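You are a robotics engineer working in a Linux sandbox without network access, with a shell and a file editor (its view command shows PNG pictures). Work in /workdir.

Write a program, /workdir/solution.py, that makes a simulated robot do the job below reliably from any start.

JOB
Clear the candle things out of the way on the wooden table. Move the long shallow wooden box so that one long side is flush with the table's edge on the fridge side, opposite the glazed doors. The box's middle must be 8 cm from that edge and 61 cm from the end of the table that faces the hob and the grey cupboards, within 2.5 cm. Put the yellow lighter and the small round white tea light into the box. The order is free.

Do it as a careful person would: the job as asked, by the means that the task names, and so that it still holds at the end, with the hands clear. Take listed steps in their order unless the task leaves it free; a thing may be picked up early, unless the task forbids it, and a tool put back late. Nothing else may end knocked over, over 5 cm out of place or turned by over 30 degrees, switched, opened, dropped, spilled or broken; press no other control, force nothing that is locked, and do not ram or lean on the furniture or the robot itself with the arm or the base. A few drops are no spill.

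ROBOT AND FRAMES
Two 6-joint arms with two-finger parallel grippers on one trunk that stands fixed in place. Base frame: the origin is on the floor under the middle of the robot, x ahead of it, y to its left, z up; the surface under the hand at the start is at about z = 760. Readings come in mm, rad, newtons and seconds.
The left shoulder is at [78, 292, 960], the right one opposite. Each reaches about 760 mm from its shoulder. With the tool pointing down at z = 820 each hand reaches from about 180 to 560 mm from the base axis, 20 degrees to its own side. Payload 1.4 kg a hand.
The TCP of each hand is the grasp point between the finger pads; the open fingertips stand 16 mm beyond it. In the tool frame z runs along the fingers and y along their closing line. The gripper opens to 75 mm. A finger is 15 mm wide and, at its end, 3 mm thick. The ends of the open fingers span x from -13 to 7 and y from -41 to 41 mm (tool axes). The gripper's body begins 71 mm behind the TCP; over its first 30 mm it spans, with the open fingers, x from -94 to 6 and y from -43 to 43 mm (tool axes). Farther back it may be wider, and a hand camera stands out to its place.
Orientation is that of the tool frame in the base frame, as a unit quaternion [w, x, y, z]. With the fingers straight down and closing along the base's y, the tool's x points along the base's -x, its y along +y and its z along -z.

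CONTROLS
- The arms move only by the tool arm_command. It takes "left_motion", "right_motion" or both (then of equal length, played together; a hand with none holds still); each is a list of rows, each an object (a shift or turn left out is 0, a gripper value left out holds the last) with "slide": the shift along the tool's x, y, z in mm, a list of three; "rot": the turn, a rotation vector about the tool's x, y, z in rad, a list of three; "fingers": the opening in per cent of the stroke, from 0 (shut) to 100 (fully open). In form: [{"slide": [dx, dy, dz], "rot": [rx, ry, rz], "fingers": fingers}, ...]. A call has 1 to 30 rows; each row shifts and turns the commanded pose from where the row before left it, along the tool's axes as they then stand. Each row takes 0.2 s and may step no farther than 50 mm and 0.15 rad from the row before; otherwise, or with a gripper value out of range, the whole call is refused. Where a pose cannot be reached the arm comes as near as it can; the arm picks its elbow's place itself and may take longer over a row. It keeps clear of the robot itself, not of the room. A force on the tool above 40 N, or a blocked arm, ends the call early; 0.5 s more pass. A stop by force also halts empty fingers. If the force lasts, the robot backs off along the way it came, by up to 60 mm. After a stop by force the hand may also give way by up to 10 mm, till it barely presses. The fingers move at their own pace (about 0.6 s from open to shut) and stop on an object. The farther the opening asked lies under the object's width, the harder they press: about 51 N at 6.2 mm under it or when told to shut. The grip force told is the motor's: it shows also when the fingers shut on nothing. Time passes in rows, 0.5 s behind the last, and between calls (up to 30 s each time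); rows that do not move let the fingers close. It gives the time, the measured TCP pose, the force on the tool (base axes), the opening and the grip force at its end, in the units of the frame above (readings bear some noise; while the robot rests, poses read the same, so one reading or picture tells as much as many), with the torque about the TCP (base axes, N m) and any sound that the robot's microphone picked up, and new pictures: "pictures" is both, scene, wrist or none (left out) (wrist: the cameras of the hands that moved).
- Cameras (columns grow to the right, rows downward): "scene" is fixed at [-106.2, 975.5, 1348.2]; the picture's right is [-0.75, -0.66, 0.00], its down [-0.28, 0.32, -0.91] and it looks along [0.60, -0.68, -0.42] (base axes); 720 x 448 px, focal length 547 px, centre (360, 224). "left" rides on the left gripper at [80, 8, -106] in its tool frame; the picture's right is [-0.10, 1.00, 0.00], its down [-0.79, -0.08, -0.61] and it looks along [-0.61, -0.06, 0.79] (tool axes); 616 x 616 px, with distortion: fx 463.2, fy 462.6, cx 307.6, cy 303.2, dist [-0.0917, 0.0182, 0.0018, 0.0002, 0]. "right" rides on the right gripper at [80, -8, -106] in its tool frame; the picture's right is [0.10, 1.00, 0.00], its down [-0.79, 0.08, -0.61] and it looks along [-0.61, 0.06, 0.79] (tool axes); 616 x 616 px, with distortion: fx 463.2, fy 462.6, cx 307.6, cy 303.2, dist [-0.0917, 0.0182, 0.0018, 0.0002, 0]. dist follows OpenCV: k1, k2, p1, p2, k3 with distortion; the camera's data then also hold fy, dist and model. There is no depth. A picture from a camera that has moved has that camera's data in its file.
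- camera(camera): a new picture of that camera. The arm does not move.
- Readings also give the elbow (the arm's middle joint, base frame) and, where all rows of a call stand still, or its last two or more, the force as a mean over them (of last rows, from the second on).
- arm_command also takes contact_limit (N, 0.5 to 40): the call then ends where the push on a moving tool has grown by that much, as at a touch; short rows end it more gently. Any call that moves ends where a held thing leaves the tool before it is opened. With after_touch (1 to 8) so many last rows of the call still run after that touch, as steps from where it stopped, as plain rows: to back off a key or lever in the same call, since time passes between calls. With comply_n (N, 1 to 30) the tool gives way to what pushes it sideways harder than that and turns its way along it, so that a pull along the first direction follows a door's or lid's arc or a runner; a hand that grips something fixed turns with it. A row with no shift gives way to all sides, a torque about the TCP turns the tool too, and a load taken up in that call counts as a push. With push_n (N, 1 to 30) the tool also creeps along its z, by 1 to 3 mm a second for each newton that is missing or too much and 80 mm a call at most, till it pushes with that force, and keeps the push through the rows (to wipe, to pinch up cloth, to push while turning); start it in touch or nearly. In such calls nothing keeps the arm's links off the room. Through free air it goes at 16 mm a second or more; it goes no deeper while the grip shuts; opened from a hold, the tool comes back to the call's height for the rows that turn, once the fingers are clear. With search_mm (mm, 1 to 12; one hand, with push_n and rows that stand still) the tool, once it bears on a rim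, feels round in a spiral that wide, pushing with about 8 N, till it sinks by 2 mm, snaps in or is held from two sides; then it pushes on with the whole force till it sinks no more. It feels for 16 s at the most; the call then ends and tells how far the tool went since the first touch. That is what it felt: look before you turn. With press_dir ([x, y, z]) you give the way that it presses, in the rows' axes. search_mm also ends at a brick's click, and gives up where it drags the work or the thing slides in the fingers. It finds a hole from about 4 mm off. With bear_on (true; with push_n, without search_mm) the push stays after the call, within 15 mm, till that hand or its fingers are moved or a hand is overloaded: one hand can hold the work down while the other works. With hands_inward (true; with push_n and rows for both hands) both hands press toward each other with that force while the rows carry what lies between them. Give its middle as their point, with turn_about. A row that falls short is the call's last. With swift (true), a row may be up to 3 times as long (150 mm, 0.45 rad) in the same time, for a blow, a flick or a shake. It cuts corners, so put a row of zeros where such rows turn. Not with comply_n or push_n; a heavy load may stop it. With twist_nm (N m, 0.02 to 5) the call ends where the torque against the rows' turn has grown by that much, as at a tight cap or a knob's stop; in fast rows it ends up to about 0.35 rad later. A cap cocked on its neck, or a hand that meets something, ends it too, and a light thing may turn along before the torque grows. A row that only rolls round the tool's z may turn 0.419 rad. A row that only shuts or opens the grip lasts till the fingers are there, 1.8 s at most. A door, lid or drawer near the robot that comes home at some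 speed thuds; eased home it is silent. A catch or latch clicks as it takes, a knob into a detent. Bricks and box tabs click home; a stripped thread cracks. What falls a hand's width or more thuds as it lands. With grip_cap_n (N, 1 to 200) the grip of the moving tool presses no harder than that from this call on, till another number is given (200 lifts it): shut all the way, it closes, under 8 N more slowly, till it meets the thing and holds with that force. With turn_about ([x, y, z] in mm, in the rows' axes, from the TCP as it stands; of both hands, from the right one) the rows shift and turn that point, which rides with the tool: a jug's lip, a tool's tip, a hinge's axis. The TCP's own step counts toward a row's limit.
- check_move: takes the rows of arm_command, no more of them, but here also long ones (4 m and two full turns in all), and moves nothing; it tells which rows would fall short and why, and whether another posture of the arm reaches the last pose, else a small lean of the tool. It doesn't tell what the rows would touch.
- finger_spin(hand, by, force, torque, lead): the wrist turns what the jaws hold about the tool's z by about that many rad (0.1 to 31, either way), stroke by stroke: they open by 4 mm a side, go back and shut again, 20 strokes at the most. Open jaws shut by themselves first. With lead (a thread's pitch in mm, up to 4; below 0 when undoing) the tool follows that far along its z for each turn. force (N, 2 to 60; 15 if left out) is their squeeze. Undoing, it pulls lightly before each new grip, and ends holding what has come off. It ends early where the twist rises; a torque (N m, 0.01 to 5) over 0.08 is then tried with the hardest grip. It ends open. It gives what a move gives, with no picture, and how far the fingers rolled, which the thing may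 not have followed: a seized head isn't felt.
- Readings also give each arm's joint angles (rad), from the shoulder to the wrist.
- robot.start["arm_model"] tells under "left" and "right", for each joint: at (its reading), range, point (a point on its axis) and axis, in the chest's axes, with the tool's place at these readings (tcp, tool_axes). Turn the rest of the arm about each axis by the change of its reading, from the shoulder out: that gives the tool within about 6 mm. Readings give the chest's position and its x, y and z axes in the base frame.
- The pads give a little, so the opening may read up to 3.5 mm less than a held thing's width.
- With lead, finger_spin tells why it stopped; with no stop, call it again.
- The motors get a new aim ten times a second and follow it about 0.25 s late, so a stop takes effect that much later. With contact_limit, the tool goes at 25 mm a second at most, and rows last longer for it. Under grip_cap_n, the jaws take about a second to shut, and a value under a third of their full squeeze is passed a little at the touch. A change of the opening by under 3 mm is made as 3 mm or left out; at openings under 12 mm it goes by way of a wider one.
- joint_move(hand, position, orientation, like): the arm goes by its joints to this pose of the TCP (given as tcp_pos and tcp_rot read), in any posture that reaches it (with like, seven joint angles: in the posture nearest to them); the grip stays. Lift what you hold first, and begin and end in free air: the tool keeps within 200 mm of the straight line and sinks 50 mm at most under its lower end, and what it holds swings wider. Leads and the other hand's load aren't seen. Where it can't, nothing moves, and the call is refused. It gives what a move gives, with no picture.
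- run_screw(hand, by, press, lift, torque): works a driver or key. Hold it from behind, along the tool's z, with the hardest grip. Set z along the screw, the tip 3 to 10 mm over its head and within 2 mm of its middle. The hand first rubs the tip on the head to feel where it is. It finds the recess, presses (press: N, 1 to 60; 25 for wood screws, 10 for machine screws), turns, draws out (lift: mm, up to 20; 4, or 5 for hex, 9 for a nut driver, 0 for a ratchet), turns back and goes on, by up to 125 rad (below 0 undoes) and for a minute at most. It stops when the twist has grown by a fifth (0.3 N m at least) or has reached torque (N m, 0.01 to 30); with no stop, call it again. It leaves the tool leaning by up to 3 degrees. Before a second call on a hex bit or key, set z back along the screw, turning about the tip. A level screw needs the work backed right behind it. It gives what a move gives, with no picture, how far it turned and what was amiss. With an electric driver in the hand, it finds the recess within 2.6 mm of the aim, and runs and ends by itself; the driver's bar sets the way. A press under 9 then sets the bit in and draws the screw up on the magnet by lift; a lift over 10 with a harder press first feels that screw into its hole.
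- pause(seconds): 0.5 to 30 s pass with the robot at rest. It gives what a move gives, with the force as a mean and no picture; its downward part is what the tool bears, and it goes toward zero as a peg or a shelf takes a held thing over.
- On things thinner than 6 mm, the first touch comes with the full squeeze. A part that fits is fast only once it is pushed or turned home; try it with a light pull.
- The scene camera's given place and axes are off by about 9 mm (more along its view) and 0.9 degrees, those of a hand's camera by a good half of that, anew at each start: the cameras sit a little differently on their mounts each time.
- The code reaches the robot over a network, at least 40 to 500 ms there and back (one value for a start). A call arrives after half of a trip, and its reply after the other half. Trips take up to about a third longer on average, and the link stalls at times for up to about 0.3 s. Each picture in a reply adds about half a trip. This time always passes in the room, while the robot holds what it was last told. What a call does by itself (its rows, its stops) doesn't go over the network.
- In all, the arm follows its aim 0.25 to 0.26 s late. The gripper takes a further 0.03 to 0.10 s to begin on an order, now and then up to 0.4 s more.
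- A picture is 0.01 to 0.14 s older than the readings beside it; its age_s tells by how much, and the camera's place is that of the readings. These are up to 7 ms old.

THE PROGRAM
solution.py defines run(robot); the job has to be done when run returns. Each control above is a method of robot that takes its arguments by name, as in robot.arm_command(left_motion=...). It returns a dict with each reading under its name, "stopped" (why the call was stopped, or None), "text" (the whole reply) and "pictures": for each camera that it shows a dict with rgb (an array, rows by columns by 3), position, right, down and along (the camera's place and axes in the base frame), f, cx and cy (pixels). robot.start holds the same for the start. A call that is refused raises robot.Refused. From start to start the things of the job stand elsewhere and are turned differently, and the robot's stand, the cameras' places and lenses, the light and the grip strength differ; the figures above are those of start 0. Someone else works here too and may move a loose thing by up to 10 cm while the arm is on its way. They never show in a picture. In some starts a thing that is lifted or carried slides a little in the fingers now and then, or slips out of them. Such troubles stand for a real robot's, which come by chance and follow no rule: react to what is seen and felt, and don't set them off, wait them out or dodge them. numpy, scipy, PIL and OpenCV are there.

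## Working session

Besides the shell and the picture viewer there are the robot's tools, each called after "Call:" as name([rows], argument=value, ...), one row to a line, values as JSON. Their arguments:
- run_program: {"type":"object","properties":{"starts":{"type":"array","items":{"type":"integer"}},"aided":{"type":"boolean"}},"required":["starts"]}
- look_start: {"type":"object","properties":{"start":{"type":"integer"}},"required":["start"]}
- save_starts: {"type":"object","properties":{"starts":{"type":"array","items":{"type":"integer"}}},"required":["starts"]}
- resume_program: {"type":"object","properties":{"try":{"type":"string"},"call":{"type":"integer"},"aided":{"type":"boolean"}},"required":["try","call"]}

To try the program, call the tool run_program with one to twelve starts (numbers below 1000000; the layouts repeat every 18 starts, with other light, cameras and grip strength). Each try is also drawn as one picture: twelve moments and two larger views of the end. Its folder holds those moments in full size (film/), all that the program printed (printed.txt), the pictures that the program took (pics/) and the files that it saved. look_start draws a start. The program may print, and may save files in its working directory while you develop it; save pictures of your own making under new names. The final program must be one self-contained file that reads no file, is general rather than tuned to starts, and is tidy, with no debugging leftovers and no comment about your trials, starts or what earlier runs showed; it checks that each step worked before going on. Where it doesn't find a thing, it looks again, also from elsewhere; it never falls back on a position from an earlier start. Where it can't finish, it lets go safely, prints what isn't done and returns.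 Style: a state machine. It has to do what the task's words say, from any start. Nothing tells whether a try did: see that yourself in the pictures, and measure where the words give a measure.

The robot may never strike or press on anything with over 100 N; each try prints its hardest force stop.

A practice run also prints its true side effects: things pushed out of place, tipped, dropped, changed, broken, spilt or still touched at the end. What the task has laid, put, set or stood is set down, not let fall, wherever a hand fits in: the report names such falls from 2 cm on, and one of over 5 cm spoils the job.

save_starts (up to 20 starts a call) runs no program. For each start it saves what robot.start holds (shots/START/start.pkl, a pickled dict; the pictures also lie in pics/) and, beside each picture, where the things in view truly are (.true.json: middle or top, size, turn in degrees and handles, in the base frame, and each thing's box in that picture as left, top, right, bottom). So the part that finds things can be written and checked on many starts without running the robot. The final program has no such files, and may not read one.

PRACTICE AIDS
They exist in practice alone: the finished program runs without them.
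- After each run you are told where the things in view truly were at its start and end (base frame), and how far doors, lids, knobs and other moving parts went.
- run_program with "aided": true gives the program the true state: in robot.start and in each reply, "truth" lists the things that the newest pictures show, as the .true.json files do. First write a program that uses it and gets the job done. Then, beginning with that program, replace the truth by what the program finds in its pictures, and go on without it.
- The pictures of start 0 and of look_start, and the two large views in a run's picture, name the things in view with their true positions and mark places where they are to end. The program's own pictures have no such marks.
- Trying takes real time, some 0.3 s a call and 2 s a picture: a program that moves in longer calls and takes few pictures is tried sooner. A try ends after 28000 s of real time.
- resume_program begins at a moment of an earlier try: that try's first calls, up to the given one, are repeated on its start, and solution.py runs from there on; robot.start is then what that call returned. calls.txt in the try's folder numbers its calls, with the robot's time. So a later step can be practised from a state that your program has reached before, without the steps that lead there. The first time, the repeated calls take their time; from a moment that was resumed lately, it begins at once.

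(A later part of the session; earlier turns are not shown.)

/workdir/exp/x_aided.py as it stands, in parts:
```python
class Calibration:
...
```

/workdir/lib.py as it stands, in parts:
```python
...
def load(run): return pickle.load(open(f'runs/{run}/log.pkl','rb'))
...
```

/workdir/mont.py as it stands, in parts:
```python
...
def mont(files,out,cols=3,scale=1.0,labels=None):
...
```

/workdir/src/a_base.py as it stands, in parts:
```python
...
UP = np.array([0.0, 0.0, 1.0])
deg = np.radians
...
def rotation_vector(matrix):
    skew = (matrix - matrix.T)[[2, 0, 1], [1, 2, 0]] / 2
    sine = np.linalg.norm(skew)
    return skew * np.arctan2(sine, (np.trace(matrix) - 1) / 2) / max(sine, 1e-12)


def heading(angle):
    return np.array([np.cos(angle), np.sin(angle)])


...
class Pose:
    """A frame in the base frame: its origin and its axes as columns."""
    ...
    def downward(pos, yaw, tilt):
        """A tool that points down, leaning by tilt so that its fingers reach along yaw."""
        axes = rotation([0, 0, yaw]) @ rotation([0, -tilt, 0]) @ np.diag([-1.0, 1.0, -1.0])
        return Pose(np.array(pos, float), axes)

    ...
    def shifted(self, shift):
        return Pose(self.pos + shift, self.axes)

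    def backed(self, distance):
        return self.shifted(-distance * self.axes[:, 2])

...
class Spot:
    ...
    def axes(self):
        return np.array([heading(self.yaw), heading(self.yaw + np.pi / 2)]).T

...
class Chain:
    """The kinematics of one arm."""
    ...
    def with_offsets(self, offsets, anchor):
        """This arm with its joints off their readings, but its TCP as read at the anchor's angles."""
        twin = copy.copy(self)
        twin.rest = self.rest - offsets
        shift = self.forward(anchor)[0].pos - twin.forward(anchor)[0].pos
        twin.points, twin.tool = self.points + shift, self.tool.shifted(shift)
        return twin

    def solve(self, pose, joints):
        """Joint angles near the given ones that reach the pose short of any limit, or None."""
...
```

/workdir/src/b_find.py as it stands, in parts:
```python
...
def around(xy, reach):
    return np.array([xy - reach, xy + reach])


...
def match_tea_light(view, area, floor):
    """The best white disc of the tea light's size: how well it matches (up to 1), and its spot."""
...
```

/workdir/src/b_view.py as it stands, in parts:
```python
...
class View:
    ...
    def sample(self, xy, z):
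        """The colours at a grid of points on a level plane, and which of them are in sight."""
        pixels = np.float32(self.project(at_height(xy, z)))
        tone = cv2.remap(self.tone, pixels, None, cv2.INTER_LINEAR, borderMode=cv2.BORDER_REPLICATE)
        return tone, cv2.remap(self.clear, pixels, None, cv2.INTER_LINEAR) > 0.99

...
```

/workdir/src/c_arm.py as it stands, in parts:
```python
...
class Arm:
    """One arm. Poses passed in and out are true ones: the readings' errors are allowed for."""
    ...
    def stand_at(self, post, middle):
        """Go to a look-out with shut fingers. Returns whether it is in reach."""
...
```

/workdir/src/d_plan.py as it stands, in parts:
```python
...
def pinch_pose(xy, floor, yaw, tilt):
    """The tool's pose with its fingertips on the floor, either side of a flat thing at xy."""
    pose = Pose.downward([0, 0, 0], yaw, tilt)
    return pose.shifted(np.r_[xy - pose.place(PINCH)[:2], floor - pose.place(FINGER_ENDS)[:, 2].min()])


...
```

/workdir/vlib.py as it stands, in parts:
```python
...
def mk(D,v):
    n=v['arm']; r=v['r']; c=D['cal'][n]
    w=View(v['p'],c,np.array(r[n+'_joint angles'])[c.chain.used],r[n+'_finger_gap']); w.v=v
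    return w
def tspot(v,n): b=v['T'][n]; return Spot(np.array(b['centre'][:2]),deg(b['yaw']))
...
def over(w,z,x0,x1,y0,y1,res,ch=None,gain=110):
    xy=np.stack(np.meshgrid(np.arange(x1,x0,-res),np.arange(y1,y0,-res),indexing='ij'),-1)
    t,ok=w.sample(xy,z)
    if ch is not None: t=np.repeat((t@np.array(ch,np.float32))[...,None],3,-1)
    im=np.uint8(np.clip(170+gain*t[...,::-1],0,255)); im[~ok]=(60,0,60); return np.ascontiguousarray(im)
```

Call:
run_program(starts=[18,19], aided=true)

```text
start 18: the program ran to its end; ended at 467 s after 402 calls; force stops 0; side effects: lighter is still touched; picture: runs/012_start18/film.png
truly, at the start (base frame, mm): seed box middle [401.0, 207.0, 775.0], turned 0.0 degrees; drop-leaf table top [650.0, 330.0, 760.0], turned 0.0 degrees; lighter middle [564.0, -135.0, 769.0], turned 42.0 degrees; tea light middle [575.0, 22.0, 767.0], turned -84.0 degrees; glass table mat middle [600.0, -123.0, 762.0], turned 0.0 degrees; carved coconut bowl middle [662.0, -52.0, 823.0], turned 0.0 degrees
truly, at the end (base frame, mm): seed box middle [324.0, 52.0, 775.0], turned -91.0 degrees; drop-leaf table top [650.0, 330.0, 760.0], turned 0.0 degrees; lighter middle [283.0, -203.0, 1028.0], turned 45.0 degrees; tea light middle [578.0, 25.0, 767.0], turned -83.0 degrees
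PICK: the fingers do not get round the tea light
PICK: the tea light is no longer where it was
PICK: the tea light is no longer where it was
PICK: the tea light is no longer where it was
PICK: the tea light is no longer where it was
PICK: the tea light is no longer where it was
PICK: the tea light is no longer where it was
PICK: the tea light is no longer where it was
Not done: the tea light is not in the box; the lighter is not in the box
{'box': 3, 'tea light': 8, 'troubles': 8, 'lighter': 1} goal [333.2  54.3] box [332.5  48.6]

start 19: the program ran to its end; ended at 273 s after 238 calls; force stops 0; side effects: lighter is still touched; picture: runs/012_start19/film.png
truly, at the start (base frame, mm): seed box middle [438.0, 183.0, 775.0], turned 0.0 degrees; drop-leaf table top [650.0, 330.0, 760.0], turned 0.0 degrees; lighter middle [564.0, -135.0, 769.0], turned 42.0 degrees; tea light middle [566.0, 49.0, 767.0], turned 177.0 degrees; glass table mat middle [600.0, -123.0, 762.0], turned 0.0 degrees; carved coconut bowl middle [662.0, -52.0, 823.0], turned 0.0 degrees
truly, at the end (base frame, mm): seed box middle [325.0, 60.0, 775.0], turned -90.0 degrees; drop-leaf table top [650.0, 330.0, 760.0], turned 0.0 degrees; lighter middle [279.0, -202.0, 1027.0], turned 44.0 degrees; tea light middle [332.0, 113.0, 774.0], turned 170.0 degrees
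truly, parts that move: table leaf turns from 0 (shut) to 90 (open) degrees: -0 at the start, -0 to -0 on the way, -0 at the end
Not done: the lighter is not in the box
{'box': 3, 'tea light': 1, 'lighter': 1} goal [329.3  58.1] box [327.4  58.6]
```

```bash
cd /workdir && grep -E '^(==|!!)' runs/012_start18/trace.txt | cut -c1-200 | head -50; echo; grep -E '^(==|!!)' runs/012_start19/trace.txt | cut -c1-200; tail -32 runs/012_start19/trace.txt | cut -c1-170
```

```text
== survey->DECIDE call 16 box [408.9 203.8  -0.2] lig [ 573.8 -133.  -135.4] tea [582.   18.5   0. ] goal [333.2  54.3] pots [array([ 680., -173.,   47.]), array([667., -53.,  39.])]
== decide->GRASP_BOX call 18 left turn 0 tilt 0 [ 0. 76.]
== grasp_box->SLIDE_BOX call 38 bias [-3.2  0.4  2. ] gap 6.9
== slide_box->LOOK call 59
== look->DECIDE call 63 box [339.5  60.4  89.9] lig [ 570.3 -126.9 -137.8] tea [576.  23.   0.]
== decide->GRASP_BOX call 64 left turn 180 tilt 0 [  0. -76.]
== grasp_box->SLIDE_BOX call 82 bias [-1.3 -7.   4. ] gap 6.9
== slide_box->LOOK call 90
== look->DECIDE call 94 box [338.7  -1.4  89.6] lig [ 569.7 -126.4 -137.8] tea [577.5  23.    0. ]
== decide->GRASP_BOX call 95 left turn 180 tilt 0 [  0. -76.]
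== grasp_box->SLIDE_BOX call 113 bias [-9.  -7.5  5.1] gap 6.9
== slide_box->LOOK call 123
== look->DECIDE call 127 box [332.4  49.4  89.4] lig [ 569.6 -126.4 -138.3] tea [576.  23.   0.]
== decide->PICK call 128 left turn -38 tilt 24 
!!    down 2.6 2.9 17.4
!!    down 1.0 -8.7 -11.1
!!    down 1.1 3.0 11.1
!! PICK: the fingers do not get round the tea light
== recover->LOOK call 176
== look->DECIDE call 180 box [332.1  48.8  89.4] lig [ 569.8 -126.6 -137.7] tea [579.  26.   0.]
== decide->PICK call 181 left turn -28 tilt 30 
!! PICK: the tea light is no longer where it was
== recover->LOOK call 196
== look->DECIDE call 200 box [331.8  48.3  89.4] lig [ 569.8 -127.6 -138.6] tea [579.  26.   0.]
== decide->PICK call 201 left turn -28 tilt 30 
!! PICK: the tea light is no longer where it was
== recover->LOOK call 216
== look->DECIDE call 220 box [332.7  49.5  89.6] lig [ 570.2 -125.5 -137.7] tea [579.  26.   0.]
== decide->PICK call 221 left turn -28 tilt 30 
!! PICK: the tea light is no longer where it was
== recover->LOOK call 241
== look->DECIDE call 245 box [332.2  48.9  89.4] lig [ 569.1 -127.4 -138.3] tea [579.  26.   0.]
== decide->PICK call 246 left turn -28 tilt 30 
!! PICK: the tea light is no longer where it was
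== recover->LOOK call 260
== look->DECIDE call 264 box [332.1  48.9  89.4] lig [ 569.4 -127.2 -137.6] tea [579.  26.   0.]
== decide->PICK call 265 left turn -28 tilt 30 
!! PICK: the tea light is no longer where it was
== recover->LOOK call 279
== look->DECIDE call 283 box [332.5  49.1  89.5] lig [ 569.9 -126.5 -137.2] tea [579.   24.5   0. ]
== decide->PICK call 284 left turn -28 tilt 30 
!! PICK: the tea light is no longer where it was
== recover->LOOK call 299
== look->DECIDE call 303 box [332.2  49.2  89.5] lig [ 569.6 -126.6 -138.2] tea [580.5  27.5   0. ]
== decide->PICK call 304 left turn -28 tilt 30 
!! PICK: the tea light is no longer where it was
== recover->LOOK call 318
== look->DECIDE call 322 box [332.6  48.9  89.5] lig [ 569.9 -127.1 -138.5] tea [579.  26.   0.]
== decide->PICK call 323 right turn 180 tilt 39 
!!    down 1.8 -12.4 0.1

== survey->DECIDE call 16 box [441.  181.6  -0.3] tea [568.5  47.    0. ] lig [ 571.9 -136.5 -136.1] goal [329.3  58.1] pots [array([ 679., -174.,   47.]), array([662., -54.,  41.])]
== decide->GRASP_BOX call 18 left turn 0 tilt 0 [ 0. 76.]
== grasp_box->SLIDE_BOX call 34 bias [-3.4 -2.   3.1] gap 6.8
== slide_box->LOOK call 56
== look->DECIDE call 60 box [332.4  51.5  89.8] lig [ 568.8 -128.7 -141.8] tea [565.5  50.    0. ]
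== decide->GRASP_BOX call 61 left turn 180 tilt 0 [  0. -76.]
== grasp_box->SLIDE_BOX call 77 bias [-6.1 -7.4  5.8] gap 6.8
== slide_box->LOOK call 85
== look->DECIDE call 89 box [332.3  51.7  89.8] lig [ 571.3 -127.1 -139. ] tea [565.5  50.    0. ]
== decide->GRASP_BOX call 90 left turn 180 tilt 0 [  0. -76.]
== grasp_box->SLIDE_BOX call 106 bias [-6.1 -7.6  5. ] gap 6.8
== slide_box->LOOK call 114
== look->DECIDE call 118 box [327.4  56.4  89.6] lig [ 569.2 -129.2 -140.3] tea [565.5  50.    0. ]
== decide->PICK call 119 left turn -26 tilt 21 
!!    down 2.4 -6.3 -0.8
!!    down 2.6 -1.1 2.1
== pick->CARRY call 143 bias [0.  0.  2.6] gap 36.2
== carry->WATCH_BOX call 153
== watch_box->SET_DOWN call 154 box [327.4  56.4  89.6] lig [ 569.2 -129.2 -140.3] tea [565.5  50.    0. ]
== set_down->LOOK call 166
== look->DECIDE call 168 box [327.5  56.3  89.7] tea [333. 113.   0.] lig [ 569.5 -129.  -141.2]
== decide->PICK call 169 right turn 180 tilt 42 
!!    down 0.9 -1.8 1.3
== pick->CARRY call 185 bias [0.  0.  0.9] gap 21.2
== carry->WATCH_BOX call 196
== watch_box->SET_DOWN call 197 box [327.5  56.3  89.7] tea [333. 113.   0.] lig [ 569.5 -129.  -141.2]
== set_down->LOOK call 210
== look->DECIDE call 238 box [327.4  58.6  89.7] tea [333.  114.5   0. ]
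== decide->FINISH call 238
!! Not done: the lighter is not in the box
== finish->END call 238
!! {'box': 3, 'tea light': 1, 'lighter': 1} goal [329.3  58.1] box [327.4  58.6]
212 look camera left
213 look t245.8 left n9 [330.5, 228.2, 1082.1] F[1.0, -1.1, -0.5] gap 0.0  []
214 look camera left
215 look t247.9 left n7 [262.1, 285.3, 1048.9] F[1.8, -0.6, 2.1] gap 0.0  []
216 look camera left
217 look t250.4 left n9 [343.1, 90.7, 1072.2] F[-4.4, 5.5, -6.2] gap 0.0  []
218 look camera left
219 look t253.4 left n11 [260.0, 328.8, 1049.0] F[3.5, -2.3, 4.0] gap 0.0  []
220 look camera left
221 look t255.5 left n7 [296.5, 337.4, 1075.1] F[-2.2, -2.8, -3.5] gap 0.0  []
222 look camera left
223 look t257.1 left n4 [270.6, 328.0, 1049.5] F[-1.1, 2.5, -0.3] gap 0.0  []
224 look camera left
225 look t260.0 right n11 [243.0, 46.4, 965.0] F[-3.9, -7.6, -2.6] gap 20.7  []
226 look camera right
227 look t262.6 right n8 [331.6, -119.6, 1079.6] F[3.5, 4.1, 5.1] gap 20.7  []
228 look camera right
229 look t264.6 right n7 [261.7, -177.1, 1048.8] F[1.9, 1.7, 2.9] gap 20.7  []
230 look camera right
231 look t267.0 right n8 [343.3, 17.2, 1045.5] F[2.1, 2.2, 1.6] gap 20.7  []
232 look camera right
233 look t269.4 right n9 [258.0, -218.9, 1049.0] F[1.8, 2.7, 4.3] gap 20.7  []
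234 look camera right
235 look t271.5 right n7 [294.7, -227.2, 1073.9] F[-2.0, 1.4, -3.0] gap 20.7  []
236 look camera right
237 look t273.1 right n4 [270.5, -217.6, 1050.8] F[-0.7, -0.5, -0.8] gap 20.7  []
238 look camera right
== look->DECIDE call 238 box [327.4  58.6  89.7] tea [333.  114.5   0. ]
== decide->FINISH call 238
!! Not done: the lighter is not in the box
== finish->END call 238
!! {'box': 3, 'tea light': 1, 'lighter': 1} goal [329.3  58.1] box [327.4  58.6]
```

```bash
cd /workdir && sed -n '/== decide->PICK call 169/,/== set_down->LOOK call 210/p' runs/012_start19/trace.txt | cut -c1-170 | tail -28; sed -n '/== look->DECIDE call 63 /,/== slide_box->LOOK call 90/p' runs/012_start18/trace.txt | cut -c1-190;  sed -n '/== decide->PICK call 128/,/call 196/p' runs/012_start18/trace.txt | cut -c1-170
```

```text
186 carry t214.6 right n5 [563.4, -129.2, 787.8] F[-0.3, -0.1, -2.5] gap 21.2  []
187 carry t215.8 right n3 [575.0, -127.8, 808.7] F[-0.8, 0.1, -2.3] gap 21.2  []
188 carry t217.0 right n3 [550.1, -112.8, 813.5] F[7.1, 1.8, -1.6] gap 21.2  []
189 carry t218.1 right n3 [518.6, -100.5, 808.3] F[6.4, 1.3, -1.7] gap 21.2  []
190 carry t219.3 right n3 [491.7, -88.2, 810.4] F[5.0, 1.4, -1.4] gap 21.2  []
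191 carry t220.4 right n3 [464.3, -73.2, 809.8] F[3.0, 1.9, -1.6] gap 21.2  []
192 carry t221.7 right n3 [436.3, -61.2, 811.6] F[2.9, 2.6, -2.1] gap 21.2  []
193 carry t222.8 right n3 [408.0, -48.5, 808.8] F[2.9, 0.9, -2.2] gap 21.2  []
194 carry t224.0 right n3 [383.7, -32.1, 812.2] F[3.5, 1.8, -2.2] gap 21.2  []
195 carry t225.1 right n3 [354.1, -21.4, 812.5] F[2.5, 3.9, -2.8] gap 21.2  []
196 carry t226.3 right n3 [325.2, -10.0, 811.8] F[0.4, -1.4, -2.3] gap 21.2  []
== carry->WATCH_BOX call 196
197 watch_box camera left
== watch_box->SET_DOWN call 197 box [327.5  56.3  89.7] tea [333. 113.   0.] lig [ 569.5 -129.  -141.2]
198 set_down t227.2 right n1 [327.4, -6.3, 802.8] F[-0.1, 0.0, 2.3] gap 21.2  []
199 set_down t228.0 right n1 [327.2, -9.4, 794.7] F[0.1, 0.5, 2.6] gap 21.2  []
200 set_down t228.8 right n1 [327.7, -8.7, 789.1] F[-0.7, 1.0, 1.9] gap 21.2  []
201 set_down t229.5 right n1 [329.1, -7.9, 783.6] F[0.3, -0.6, 2.2] gap 21.2  []
202 set_down t230.3 right n1 [328.7, -8.0, 779.4] F[-0.1, 0.6, 3.1] gap 21.2  []
203 set_down t231.1 right n1 [330.9, -5.7, 778.5] F[-2.8, -2.3, 6.6] gap 21.1  []
204 set_down t231.8 right n1 [330.2, -4.7, 778.5] F[-3.6, -4.5, 7.0] gap 21.1  []
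205 set_down t233.0 right n2 [332.3, -6.3, 778.7] F[-4.0, -5.0, 7.4] gap 41.0  []
206 set_down t233.9 right n4 [305.7, -22.8, 783.6] F[2.8, 2.6, -3.5] gap 41.1  ["right hand out of reach, approached as far as the arm can: row 2 (row 2: the arm would me
207 set_down t234.7 right n3 [305.4, -23.3, 785.4] F[1.4, 1.7, -2.7] gap 41.1  ["right hand out of reach, approached as far as the arm can: row 1 (row 1: the arm would me
208 set_down t235.5 right n3 [305.4, -23.4, 785.4] F[1.4, 0.9, -2.7] gap 41.1  ["right hand out of reach, approached as far as the arm can: row 1 (row 1: the arm would me
209 set_down t236.2 right n3 [305.4, -23.4, 785.4] F[2.1, 0.9, -1.4] gap 41.1  ["right hand out of reach, approached as far as the arm can: row 1 (row 1: the arm would me
210 set_down t239.5 right n13 [266.5, -218.9, 1044.4] F[0.5, 0.6, -2.5] gap 20.7  []
== set_down->LOOK call 210
== look->DECIDE call 63 box [339.5  60.4  89.9] lig [ 570.3 -126.9 -137.8] tea [576.  23.   0.]
64 decide t77.0 left n5 [271.5, 325.4, 1053.3] F[0.5, -0.5, 0.3] gap 0.0  []
== decide->GRASP_BOX call 64 left turn 180 tilt 0 [  0. -76.]
65 grasp_box t80.5 left n14 [409.4, 61.6, 895.4] F[-5.9, 4.6, -1.5] gap 44.4  []
66 grasp_box camera left
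67 grasp_box t82.0 left n3 [406.5, 50.5, 845.5] F[2.4, -0.2, 1.7] gap 44.4  []
68 grasp_box t82.8 left n1 [403.8, 52.0, 840.6] F[2.5, -0.2, 1.2] gap 44.4  []
69 grasp_box camera left
70 grasp_box t83.9 left n2 [406.7, 52.0, 813.4] F[-1.8, 0.8, 1.0] gap 44.4  []
71 grasp_box t84.7 left n1 [410.8, 53.1, 813.1] F[-2.1, 1.5, 1.3] gap 44.4  []
72 grasp_box t85.4 left n1 [413.2, 51.2, 800.8] F[-3.6, 2.0, 1.5] gap 44.4  []
73 grasp_box t86.2 left n1 [410.7, 52.3, 795.1] F[-1.4, 0.0, 1.9] gap 44.4  []
74 grasp_box t87.0 left n1 [410.3, 53.0, 789.0] F[-0.6, -0.5, 1.4] gap 44.4  []
75 grasp_box t87.8 left n1 [410.5, 53.6, 783.6] F[-1.5, -0.5, 3.0] gap 44.4  []
76 grasp_box t88.6 left n1 [410.5, 53.4, 783.2] F[-3.8, 1.7, 4.7] gap 44.4  []
77 grasp_box t89.3 left n1 [410.5, 53.3, 782.6] F[-2.4, 1.0, 6.6] gap 44.4  []
78 grasp_box t90.1 left n1 [410.6, 53.4, 783.0] F[-4.6, 3.2, 5.0] gap 44.4  []
79 grasp_box t90.9 left n1 [410.5, 53.3, 783.4] F[-3.6, 2.8, 2.9] gap 44.4  []
80 grasp_box t91.7 left n1 [410.6, 53.2, 784.3] F[-7.0, 5.1, 1.7] gap 44.4  []
81 grasp_box t92.4 left n1 [411.3, 52.4, 784.2] F[-0.7, 0.3, -0.1] gap 44.4  []
82 grasp_box t94.4 left n5 [415.3, 52.1, 784.5] F[1.5, 0.3, 0.6] gap 6.9  []
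== grasp_box->SLIDE_BOX call 82 bias [-1.3 -7.   4. ] gap 6.9
83 slide_box t95.2 left n1 [409.7, 50.6, 785.0] F[7.5, -3.1, -2.6] gap 6.9  []
84 slide_box t96.0 left n1 [401.8, 46.5, 785.0] F[2.2, -0.2, -1.0] gap 6.9  []
85 slide_box t96.8 left n1 [401.4, 46.4, 785.3] F[8.8, -6.8, -4.1] gap 6.9  []
86 slide_box t97.5 left n1 [401.0, 47.3, 784.8] F[0.6, 0.4, -2.9] gap 6.9  []
87 slide_box t98.3 left n1 [403.0, 47.9, 786.6] F[-0.8, -0.5, -4.5] gap 6.9  []
88 slide_box t99.5 left n2 [402.1, 46.9, 788.7] F[2.4, -2.4, -2.0] gap 33.8  []
89 slide_box t100.9 left n4 [403.2, 46.9, 857.6] F[-0.9, 0.0, -2.0] gap 33.8  []
90 slide_box t104.4 left n15 [269.8, 325.3, 1052.7] F[3.4, -0.5, 3.4] gap 0.0  []
== slide_box->LOOK call 90
== decide->PICK call 128 left turn -38 tilt 24 
129 pick t154.6 left n16 [533.0, 52.7, 883.8] F[-10.8, 6.2, -1.7] gap 64.4  []
130 pick camera left
131 pick t156.1 left n4 [554.5, 35.6, 825.1] F[-7.6, 4.4, 1.3] gap 64.4  []
132 pick t156.9 left n1 [557.4, 31.7, 826.2] F[3.3, -0.9, 1.3] gap 64.4  []
133 pick t157.7 left n1 [554.3, 32.5, 819.5] F[5.1, -2.0, 0.3] gap 64.4  []
134 pick t158.5 left n1 [553.8, 33.3, 819.4] F[3.3, -2.5, 0.1] gap 64.4  []
135 pick camera left
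136 pick t159.6 left n2 [562.5, 26.0, 807.7] F[-9.7, 6.5, -0.6] gap 64.4  []
137 pick t160.5 left n1 [562.0, 24.8, 800.0] F[-1.6, 1.2, 0.9] gap 64.4  []
138 pick t161.2 left n1 [569.3, 19.9, 793.6] F[-13.4, 7.6, 0.8] gap 64.4  []
139 pick t162.0 left n1 [570.1, 19.4, 790.6] F[-6.1, 4.2, 1.4] gap 64.4  []
140 pick t162.8 left n1 [567.7, 21.1, 781.6] F[-10.5, 6.6, 0.9] gap 64.2  []
141 pick t163.6 left n1 [568.2, 20.7, 781.7] F[4.4, -1.7, 4.0] gap 64.2  []
142 pick t164.3 left n1 [568.0, 20.3, 781.4] F[7.9, -4.2, 6.0] gap 64.2  []
143 pick camera left
!!    down 2.6 2.9 17.4
144 pick t165.2 left n1 [567.7, 20.7, 781.9] F[-3.4, 2.4, 1.6] gap 64.2  []
145 pick t166.0 left n1 [568.4, 20.5, 783.9] F[-6.8, 3.7, -0.3] gap 64.4  []
146 pick t166.8 left n1 [568.7, 20.0, 789.2] F[-11.5, 6.2, -0.3] gap 64.4  []
147 pick t167.6 left n1 [582.6, 27.0, 796.1] F[-8.1, 2.9, 0.0] gap 64.4  []
148 pick t168.3 left n1 [579.7, 34.4, 785.3] F[5.5, -3.1, -0.8] gap 64.4  []
149 pick t169.3 left n1 [581.8, 32.7, 787.4] F[13.3, -6.4, -1.2] gap 64.4  []
150 pick t170.2 left n1 [579.4, 33.3, 780.8] F[-6.0, 3.2, 1.2] gap 64.4  []
151 pick t171.2 left n1 [580.0, 31.9, 780.4] F[-6.6, 2.8, 2.4] gap 64.4  []
152 pick t172.0 left n1 [583.1, 31.2, 780.3] F[5.9, -1.9, 3.8] gap 64.2  []
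153 pick t172.7 left n1 [582.9, 31.2, 780.2] F[7.3, -3.5, 5.1] gap 64.4  []
154 pick camera left
!!    down 1.0 -8.7 -11.1
155 pick t173.7 left n1 [582.5, 31.5, 780.7] F[-7.7, 4.0, 0.9] gap 64.4  []
156 pick t174.4 left n1 [584.4, 30.4, 788.9] F[1.9, -0.7, -0.1] gap 64.4  []
157 pick t175.2 left n1 [573.5, 31.2, 781.9] F[12.5, -5.7, -0.3] gap 64.2  []
158 pick t176.0 left n1 [562.8, 28.7, 781.4] F[-0.7, 0.8, -1.4] gap 64.4  []
159 pick t176.8 left n1 [568.5, 26.3, 791.6] F[-6.9, 2.9, -0.9] gap 64.4  []
160 pick t177.6 left n1 [570.1, 26.6, 792.1] F[7.1, -3.4, 0.0] gap 64.4  []
161 pick t178.3 left n1 [567.8, 27.3, 783.6] F[5.6, -3.1, -0.4] gap 64.4  []
162 pick t179.1 left n1 [568.8, 27.7, 782.0] F[-11.1, 4.1, 0.6] gap 64.4  []
163 pick t179.9 left n1 [570.9, 26.2, 780.6] F[-7.9, 4.3, 0.2] gap 64.4  []
164 pick t180.7 left n1 [572.1, 25.7, 780.6] F[7.4, -4.7, 2.9] gap 64.2  []
165 pick t181.4 left n1 [571.3, 25.2, 779.9] F[-11.6, 6.0, 3.5] gap 64.4  []
166 pick camera left
!!    down 1.1 3.0 11.1
167 pick t182.3 left n1 [567.4, 28.3, 782.1] F[-12.2, 5.6, 0.3] gap 64.4  []
168 pick t183.1 left n1 [569.2, 26.6, 782.9] F[-7.7, 4.2, 0.5] gap 64.4  []
169 pick t183.9 left n1 [572.3, 26.0, 781.5] F[3.1, -1.4, -0.7] gap 64.4  []
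170 pick t184.7 left n1 [571.3, 26.0, 781.8] F[-1.0, 0.7, -1.6] gap 64.4  []
171 pick t185.5 left n1 [585.2, 28.4, 809.7] F[-12.3, 5.6, 1.2] gap 64.4  []
172 pick t186.4 left n2 [579.4, 33.9, 782.4] F[2.8, -2.1, 0.9] gap 64.4  []
173 pick t187.2 left n1 [580.1, 33.7, 781.7] F[9.3, -4.6, -1.1] gap 64.4  []
174 pick t188.0 left n1 [579.8, 34.3, 781.7] F[6.0, -2.4, -0.8] gap 64.4  []
!! PICK: the fingers do not get round the tea light
175 recover t189.4 left n4 [561.5, 48.6, 847.2] F[9.6, -5.7, 0.2] gap 64.4  []
176 recover t193.3 left n17 [270.8, 326.1, 1053.8] F[2.5, -0.6, 3.2] gap 0.0  []
== recover->LOOK call 176
177 look t196.2 left n11 [234.4, 51.9, 1026.9] F[-3.2, 5.3, -3.9] gap 0.0  []
178 look camera left
179 look t199.8 left n9 [329.1, 222.3, 1088.7] F[1.3, -1.5, 2.6] gap 0.0  []
180 look camera left
== look->DECIDE call 180 box [332.1  48.8  89.4] lig [ 569.8 -126.6 -137.7] tea [579.  26.   0.]
181 decide t201.9 left n6 [272.3, 325.7, 1051.8] F[4.4, -0.5, 3.7] gap 0.0  []
== decide->PICK call 181 left turn -28 tilt 30 
182 pick t205.7 left n15 [518.3, 53.1, 875.6] F[-9.0, 5.6, -0.3] gap 63.9  []
183 pick camera left
184 pick t207.2 left n4 [551.8, 36.4, 824.1] F[-10.6, 5.8, 0.7] gap 63.9  []
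185 pick camera left
186 pick t208.3 left n2 [563.0, 30.2, 800.1] F[-9.2, 4.7, 1.1] gap 63.9  []
187 pick t209.2 left n1 [561.9, 28.3, 799.4] F[-9.8, 6.8, 1.7] gap 63.9  []
188 pick t210.0 left n1 [571.7, 23.3, 791.9] F[-9.9, 4.9, 0.0] gap 63.9  []
189 pick t210.8 left n1 [571.2, 22.5, 788.9] F[-4.9, 3.3, 2.1] gap 63.9  []
190 pick t211.5 left n1 [569.7, 23.7, 783.7] F[-5.9, 3.7, 2.0] gap 63.9  []
191 pick t212.3 left n1 [570.9, 24.7, 781.5] F[-11.1, 5.8, 3.2] gap 63.9  []
192 pick t213.1 left n1 [570.5, 23.9, 781.0] F[-8.0, 5.3, 6.6] gap 63.9  []
193 pick camera left
!! PICK: the tea light is no longer where it was
194 recover t214.6 left n4 [539.8, 41.8, 824.2] F[7.4, -3.9, -0.9] gap 63.9  []
195 recover t215.4 left n1 [534.4, 43.6, 834.5] F[-4.7, 2.3, -2.3] gap 63.9  []
196 recover t219.4 left n17 [272.7, 326.4, 1051.3] F[4.1, 0.0, 3.5] gap 0.0  []
== recover->LOOK call 196
```

```bash
cd /workdir && python - <<'E'
from lib import *; from mont import mont
L=load('012_start18'); ims=[];lab=[]
for k in(130,135,143,154,166,183,185,193):
    ims.append(np.ascontiguousarray(L[k]['pictures']['left']['rgb'][...,::-1])); lab.append(k)
mont(ims,'pics/m.png',4,.6,lab)
L=load('012_start19'); print(L[206]['text'][:900])
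E
```

```text
time_s: 233.9
left_tcp_pos: [268.2, 326.7, 1047.7]
left_tcp_rot: [0.111, 0.371, 0.921, -0.037]
left_wrist_force: [1.1, -0.2, 0.1]
left_torque: [0.04, 0.0, 0.02]
left_finger_gap: 0.0
left_finger_force: 45.2
left_joint angles: [-0.105, -0.234, 0.0, 1.74, 1.475, 1.401, -0.857]
left_elbow: [19.1, 296.0, 1217.1]
right_tcp_pos: [305.7, -22.8, 783.6]
right_tcp_rot: [0.323, -0.235, 0.915, 0.056]
right_wrist_force: [2.8, 2.6, -3.5]
right_torque: [0.05, -0.04, 0.07]
right_finger_gap: 41.1
right_finger_force: 0.0
right_joint angles: [0.948, 0.382, 0.0, 2.361, -0.202, 1.887, 0.346]
right_elbow: [129.2, -204.0, 1205.0]
right hand out of reach, approached as far as the arm can: row 2 (row 2: the arm would meet the robot's body; short by 4.0 mm and 0.0 rad)
right joints allow a turn about the tool's z of: [0.0, -2.443]
chest position: [0.1, -0.1, 959.9]
chest axes: [[1.0, 0.0, 0.0], [0.0, 1.0, 0.0], [0
```

View /workdir/pics/m.png

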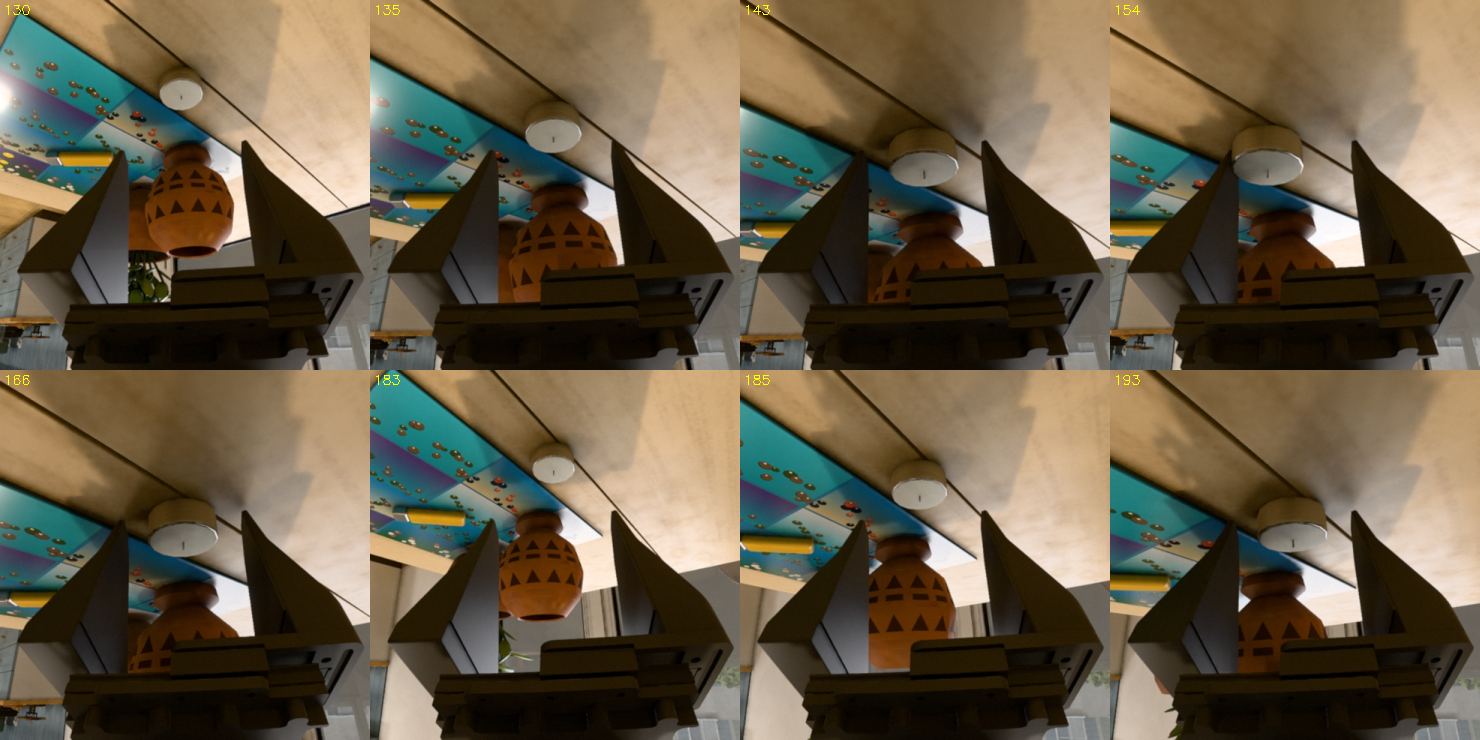

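```bash
cd /workdir && cat src/a_base.py src/b_view.py src/b_find.py src/c_arm.py src/d_plan.py > solution.py && cat >> solution.py <<'E'

def run(robot):
    R=Arm(robot,'right'); L=Arm(robot,'left')
    L.stand_at((270,270,1050,45,16),57); R.stand_at((270,270,1050,45,16),57)
    def chk(a,poses):
        rows=[];last=a.command
        for p in poses:
            rows.append({"slide": (last.axes.T @ (p.pos - last.pos)).tolist(),"rot": rotation_vector(last.axes.T @ p.axes).tolist()}); last=p
        return robot.check_move(**{a.name+'_motion':rows})
    p=pinch_pose(np.array([327,-5.]),767,deg(28),deg(42))
    for ps in([p.shifted(42*UP),p,p.shifted(70*UP)],[p.shifted(42*UP),p,p.backed(70)]):
        r=chk(R,ps); print({k:v for k,v in r.items() if k!='pictures'})
    for a,s in((R,-1),(L,1)):
      for tilt in(0,25,42):
        for yaw in(0,40):
            line=f"{a.name} tilt {tilt} yaw {yaw}: "
            for y in(-60,60,180,300):
                p=pinch_pose(np.array([420,s*y]),767,deg(-s*yaw),deg(tilt))
                r=chk(a,[p.shifted([-10*k,0,0]) for k in range(25)]); t=r['text']
                import re
                m=re.search(r'row (\d+): ([^;]*)',t); line+=f" y{y}: "+(f"x{430-10*int(m[1])} {m[2][-10:]}" if m else 'ok')
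            print(line)
E
```

```text
(no output)
```

Call:
run_program(starts=[18], aided=true)

```text
start 18: the program ran to its end; ended at 8 s after 52 calls; force stops 0; side effects: none; picture: runs/013_start18/film.png
truly, at the start (base frame, mm): seed box middle [401.0, 207.0, 775.0], turned 0.0 degrees; drop-leaf table top [650.0, 330.0, 760.0], turned 0.0 degrees; lighter middle [564.0, -135.0, 769.0], turned 42.0 degrees; tea light middle [575.0, 22.0, 767.0], turned -84.0 degrees; glass table mat middle [600.0, -123.0, 762.0], turned 0.0 degrees; carved coconut bowl middle [662.0, -52.0, 823.0], turned 0.0 degrees
truly, at the end (base frame, mm): seed box middle [401.0, 207.0, 775.0], turned 0.0 degrees; drop-leaf table top [650.0, 330.0, 760.0], turned 0.0 degrees; lighter middle [564.0, -135.0, 769.0], turned 42.0 degrees; tea light middle [575.0, 22.0, 767.0], turned -84.0 degrees; glass table mat middle [600.0, -123.0, 762.0], turned 0.0 degrees
235.0, 4.0], 'yaw': 0.0, 'tilt': 0, 'foot_top_z': [760.0, 764.0]}]}
{'stopped': None, 'text': "right hand would fall short: row 3 (row 3: the arm would meet the robot's body; short by 42.0 mm and 0.0 rad; no clear posture reaches the last pose from here; it does with the tool turned by [-0.209, 0.105, -0.122] rad about the base axes)", 'right hand would fall short': "row 3 (row 3: the arm would meet the robot's body; short by 42.0 mm and 0.0 rad; no clear posture reaches the last pose from here; it does with the tool turned by [-0.209, 0.105, -0.122] rad about the base axes)", 'truth': [{'name': 'seed box', 'centre': [401.0, 207.0, 775.0], 'size': [320.0, 160.0, 30.0], 'yaw': 0.0, 'tilt': 0, 'foot_top_z': [760.0, 790.0]}, {'name': 'drop-leaf table', 'top': [650.0, 330.0, 760.0], 'size':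 [720.0, 600.0], 'yaw': 0.0}, {'name': 'lighter', 'centre': [564.0, -135.0, 769.0], 'size': [78.0, 22.0, 11.0], 'yaw': 42.0, 'tilt': 0, 'foot_top_z': [764.0, 775.0]}, {'name': 'tea light', 'centre': [575.0, 22.0, 767.0], 'size': [38.0, 38.0, 14.0], 'yaw': -84.0, 'tilt': 0, 'foot_top_z': [760.0, 774.0]}, {'name': 'glass table mat', 'centre': [600.0, -123.0, 762.0], 'size': [310.0, 235.0, 4.0], 'yaw': 0.0, 'tilt': 0, 'foot_top_z': [760.0, 764.0]}]}
right tilt 0 yaw 0:  y-60: x420 is posture y60: ok y180: ok y300: x200 bot's body
right tilt 0 yaw 40:  y-60: x420 is posture y60: x190 bot's body y180: x190 bot's body y300: x190 bot's body
right tilt 25 yaw 0:  y-60: x310 bot's body y60: x310 bot's body y180: x310 bot's body y300: x310 bot's body
right tilt 25 yaw 40:  y-60: x270 bot's body y60: x270 bot's body y180: x270 bot's body y300: x270 bot's body
right tilt 42 yaw 0:  y-60: x320 bot's body y60: x320 bot's body y180: x320 bot's body y300: x320 bot's body
right tilt 42 yaw 40:  y-60: x280 bot's body y60: x280 bot's body y180: x280 bot's body y300: x280 bot's body
left tilt 0 yaw 0:  y-60: x420 is posture y60: ok y180: ok y300: x200 bot's body
left tilt 0 yaw 40:  y-60: x420 is posture y60: x190 bot's body y180: x190 bot's body y300: x190 bot's body
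left tilt 25 yaw 0:  y-60: x310 bot's body y60: x310 bot's body y180: x310 bot's body y300: x310 bot's body
left tilt 25 yaw 40:  y-60: x270 bot's body y60: x270 bot's body y180: x270 bot's body y300: x270 bot's body
left tilt 42 yaw 0:  y-60: x320 bot's body y60: x320 bot's body y180: x320 bot's body y300: x320 bot's body
left tilt 42 yaw 40:  y-60: x280 bot's body y60: x280 bot's body y180: x280 bot's body y300: x280 bot's body
```

```bash
cd /workdir && cat >> vlib.py <<'E'
def getlog(run):
    L=load(run); T={}; V=[]; s=L[0]
    for k,r in enumerate(L):
        for t in r.get('truth',[]): T[t['name']]=t
        for n,p in r.get('pictures',{}).items():
            if n!='scene': V.append(dict(k=k,tag=r['tag'],arm=n,p=p,r=r,T=dict(T),seen=[t['name'] for t in r.get('truth',[])]))
    chest=Pose(np.array(s["chest position"],float),np.array(s["chest axes"],float).T)
    D=dict(start=s,V=V,L=L,cal={n:Calibration(Chain(s['arm_model'][n],chest)) for n in('left','right')})
    if 'drop-leaf table' in T: D['ty']=T['drop-leaf table']['top'][1]
    C=pickle.load(open(f'runs/{run}/cal.pkl','rb'))
    for n,c in D['cal'].items():
        off,c.camera_shift,c.camera_turn,c.wood=C[n]
        c.chain=c.nominal.with_offsets(off,c.nominal.solve(Pose.downward([330.0,c.nominal.points[0][1],900.0],0.0,0.0),c.nominal.rest))
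    return D
E
cat > t_x.py <<'E'
from vlib import *
D=getlog('012_start18'); ims=[]; lab=[]
np.set_printoptions(precision=2); print(np.exp(D['cal']['left'].wood))
for v in D['V']:
    if v['k'] in(130,135,143,154,166,193):
        w=mk(D,v); t=tspot(v,'tea light'); x,y=t.xy; s,p=match_tea_light(w,around(t.xy,22),762)
        c=w.sample((t.xy+6*heading(np.arange(8.)).T)[None],776)[0][0]; print(v['k'],np.median(c,0),round(s,2),p.xy-t.xy)
        im=over(w,776,x-55,x+55,y-55,y+55,.5); cv2.circle(im,(int(110+2*(y-p.xy[1])),int(110+2*(x-p.xy[0]))),38,(0,0,255),1); ims.append(im); lab.append(v['k'])
mont(ims,'pics/m.png',6,1.0,lab)
E
python t_x.py
```

```text
[186.54 151.36 104.8 ]
130 [-0.06  0.1   0.35] 0.89 [ 0. -3.]
135 [-0.17 -0.01  0.25] 0.84 [ 0.  -1.5]
143 [-0.27 -0.1   0.17] 0.39 [13.5  7.5]
154 [-0.3  -0.13  0.13] 0.38 [18.  10.5]
166 [-0.24 -0.07  0.2 ] 0.41 [9. 6.]
193 [-0.16  0.01  0.3 ] 0.34 [18.  16.5]
```

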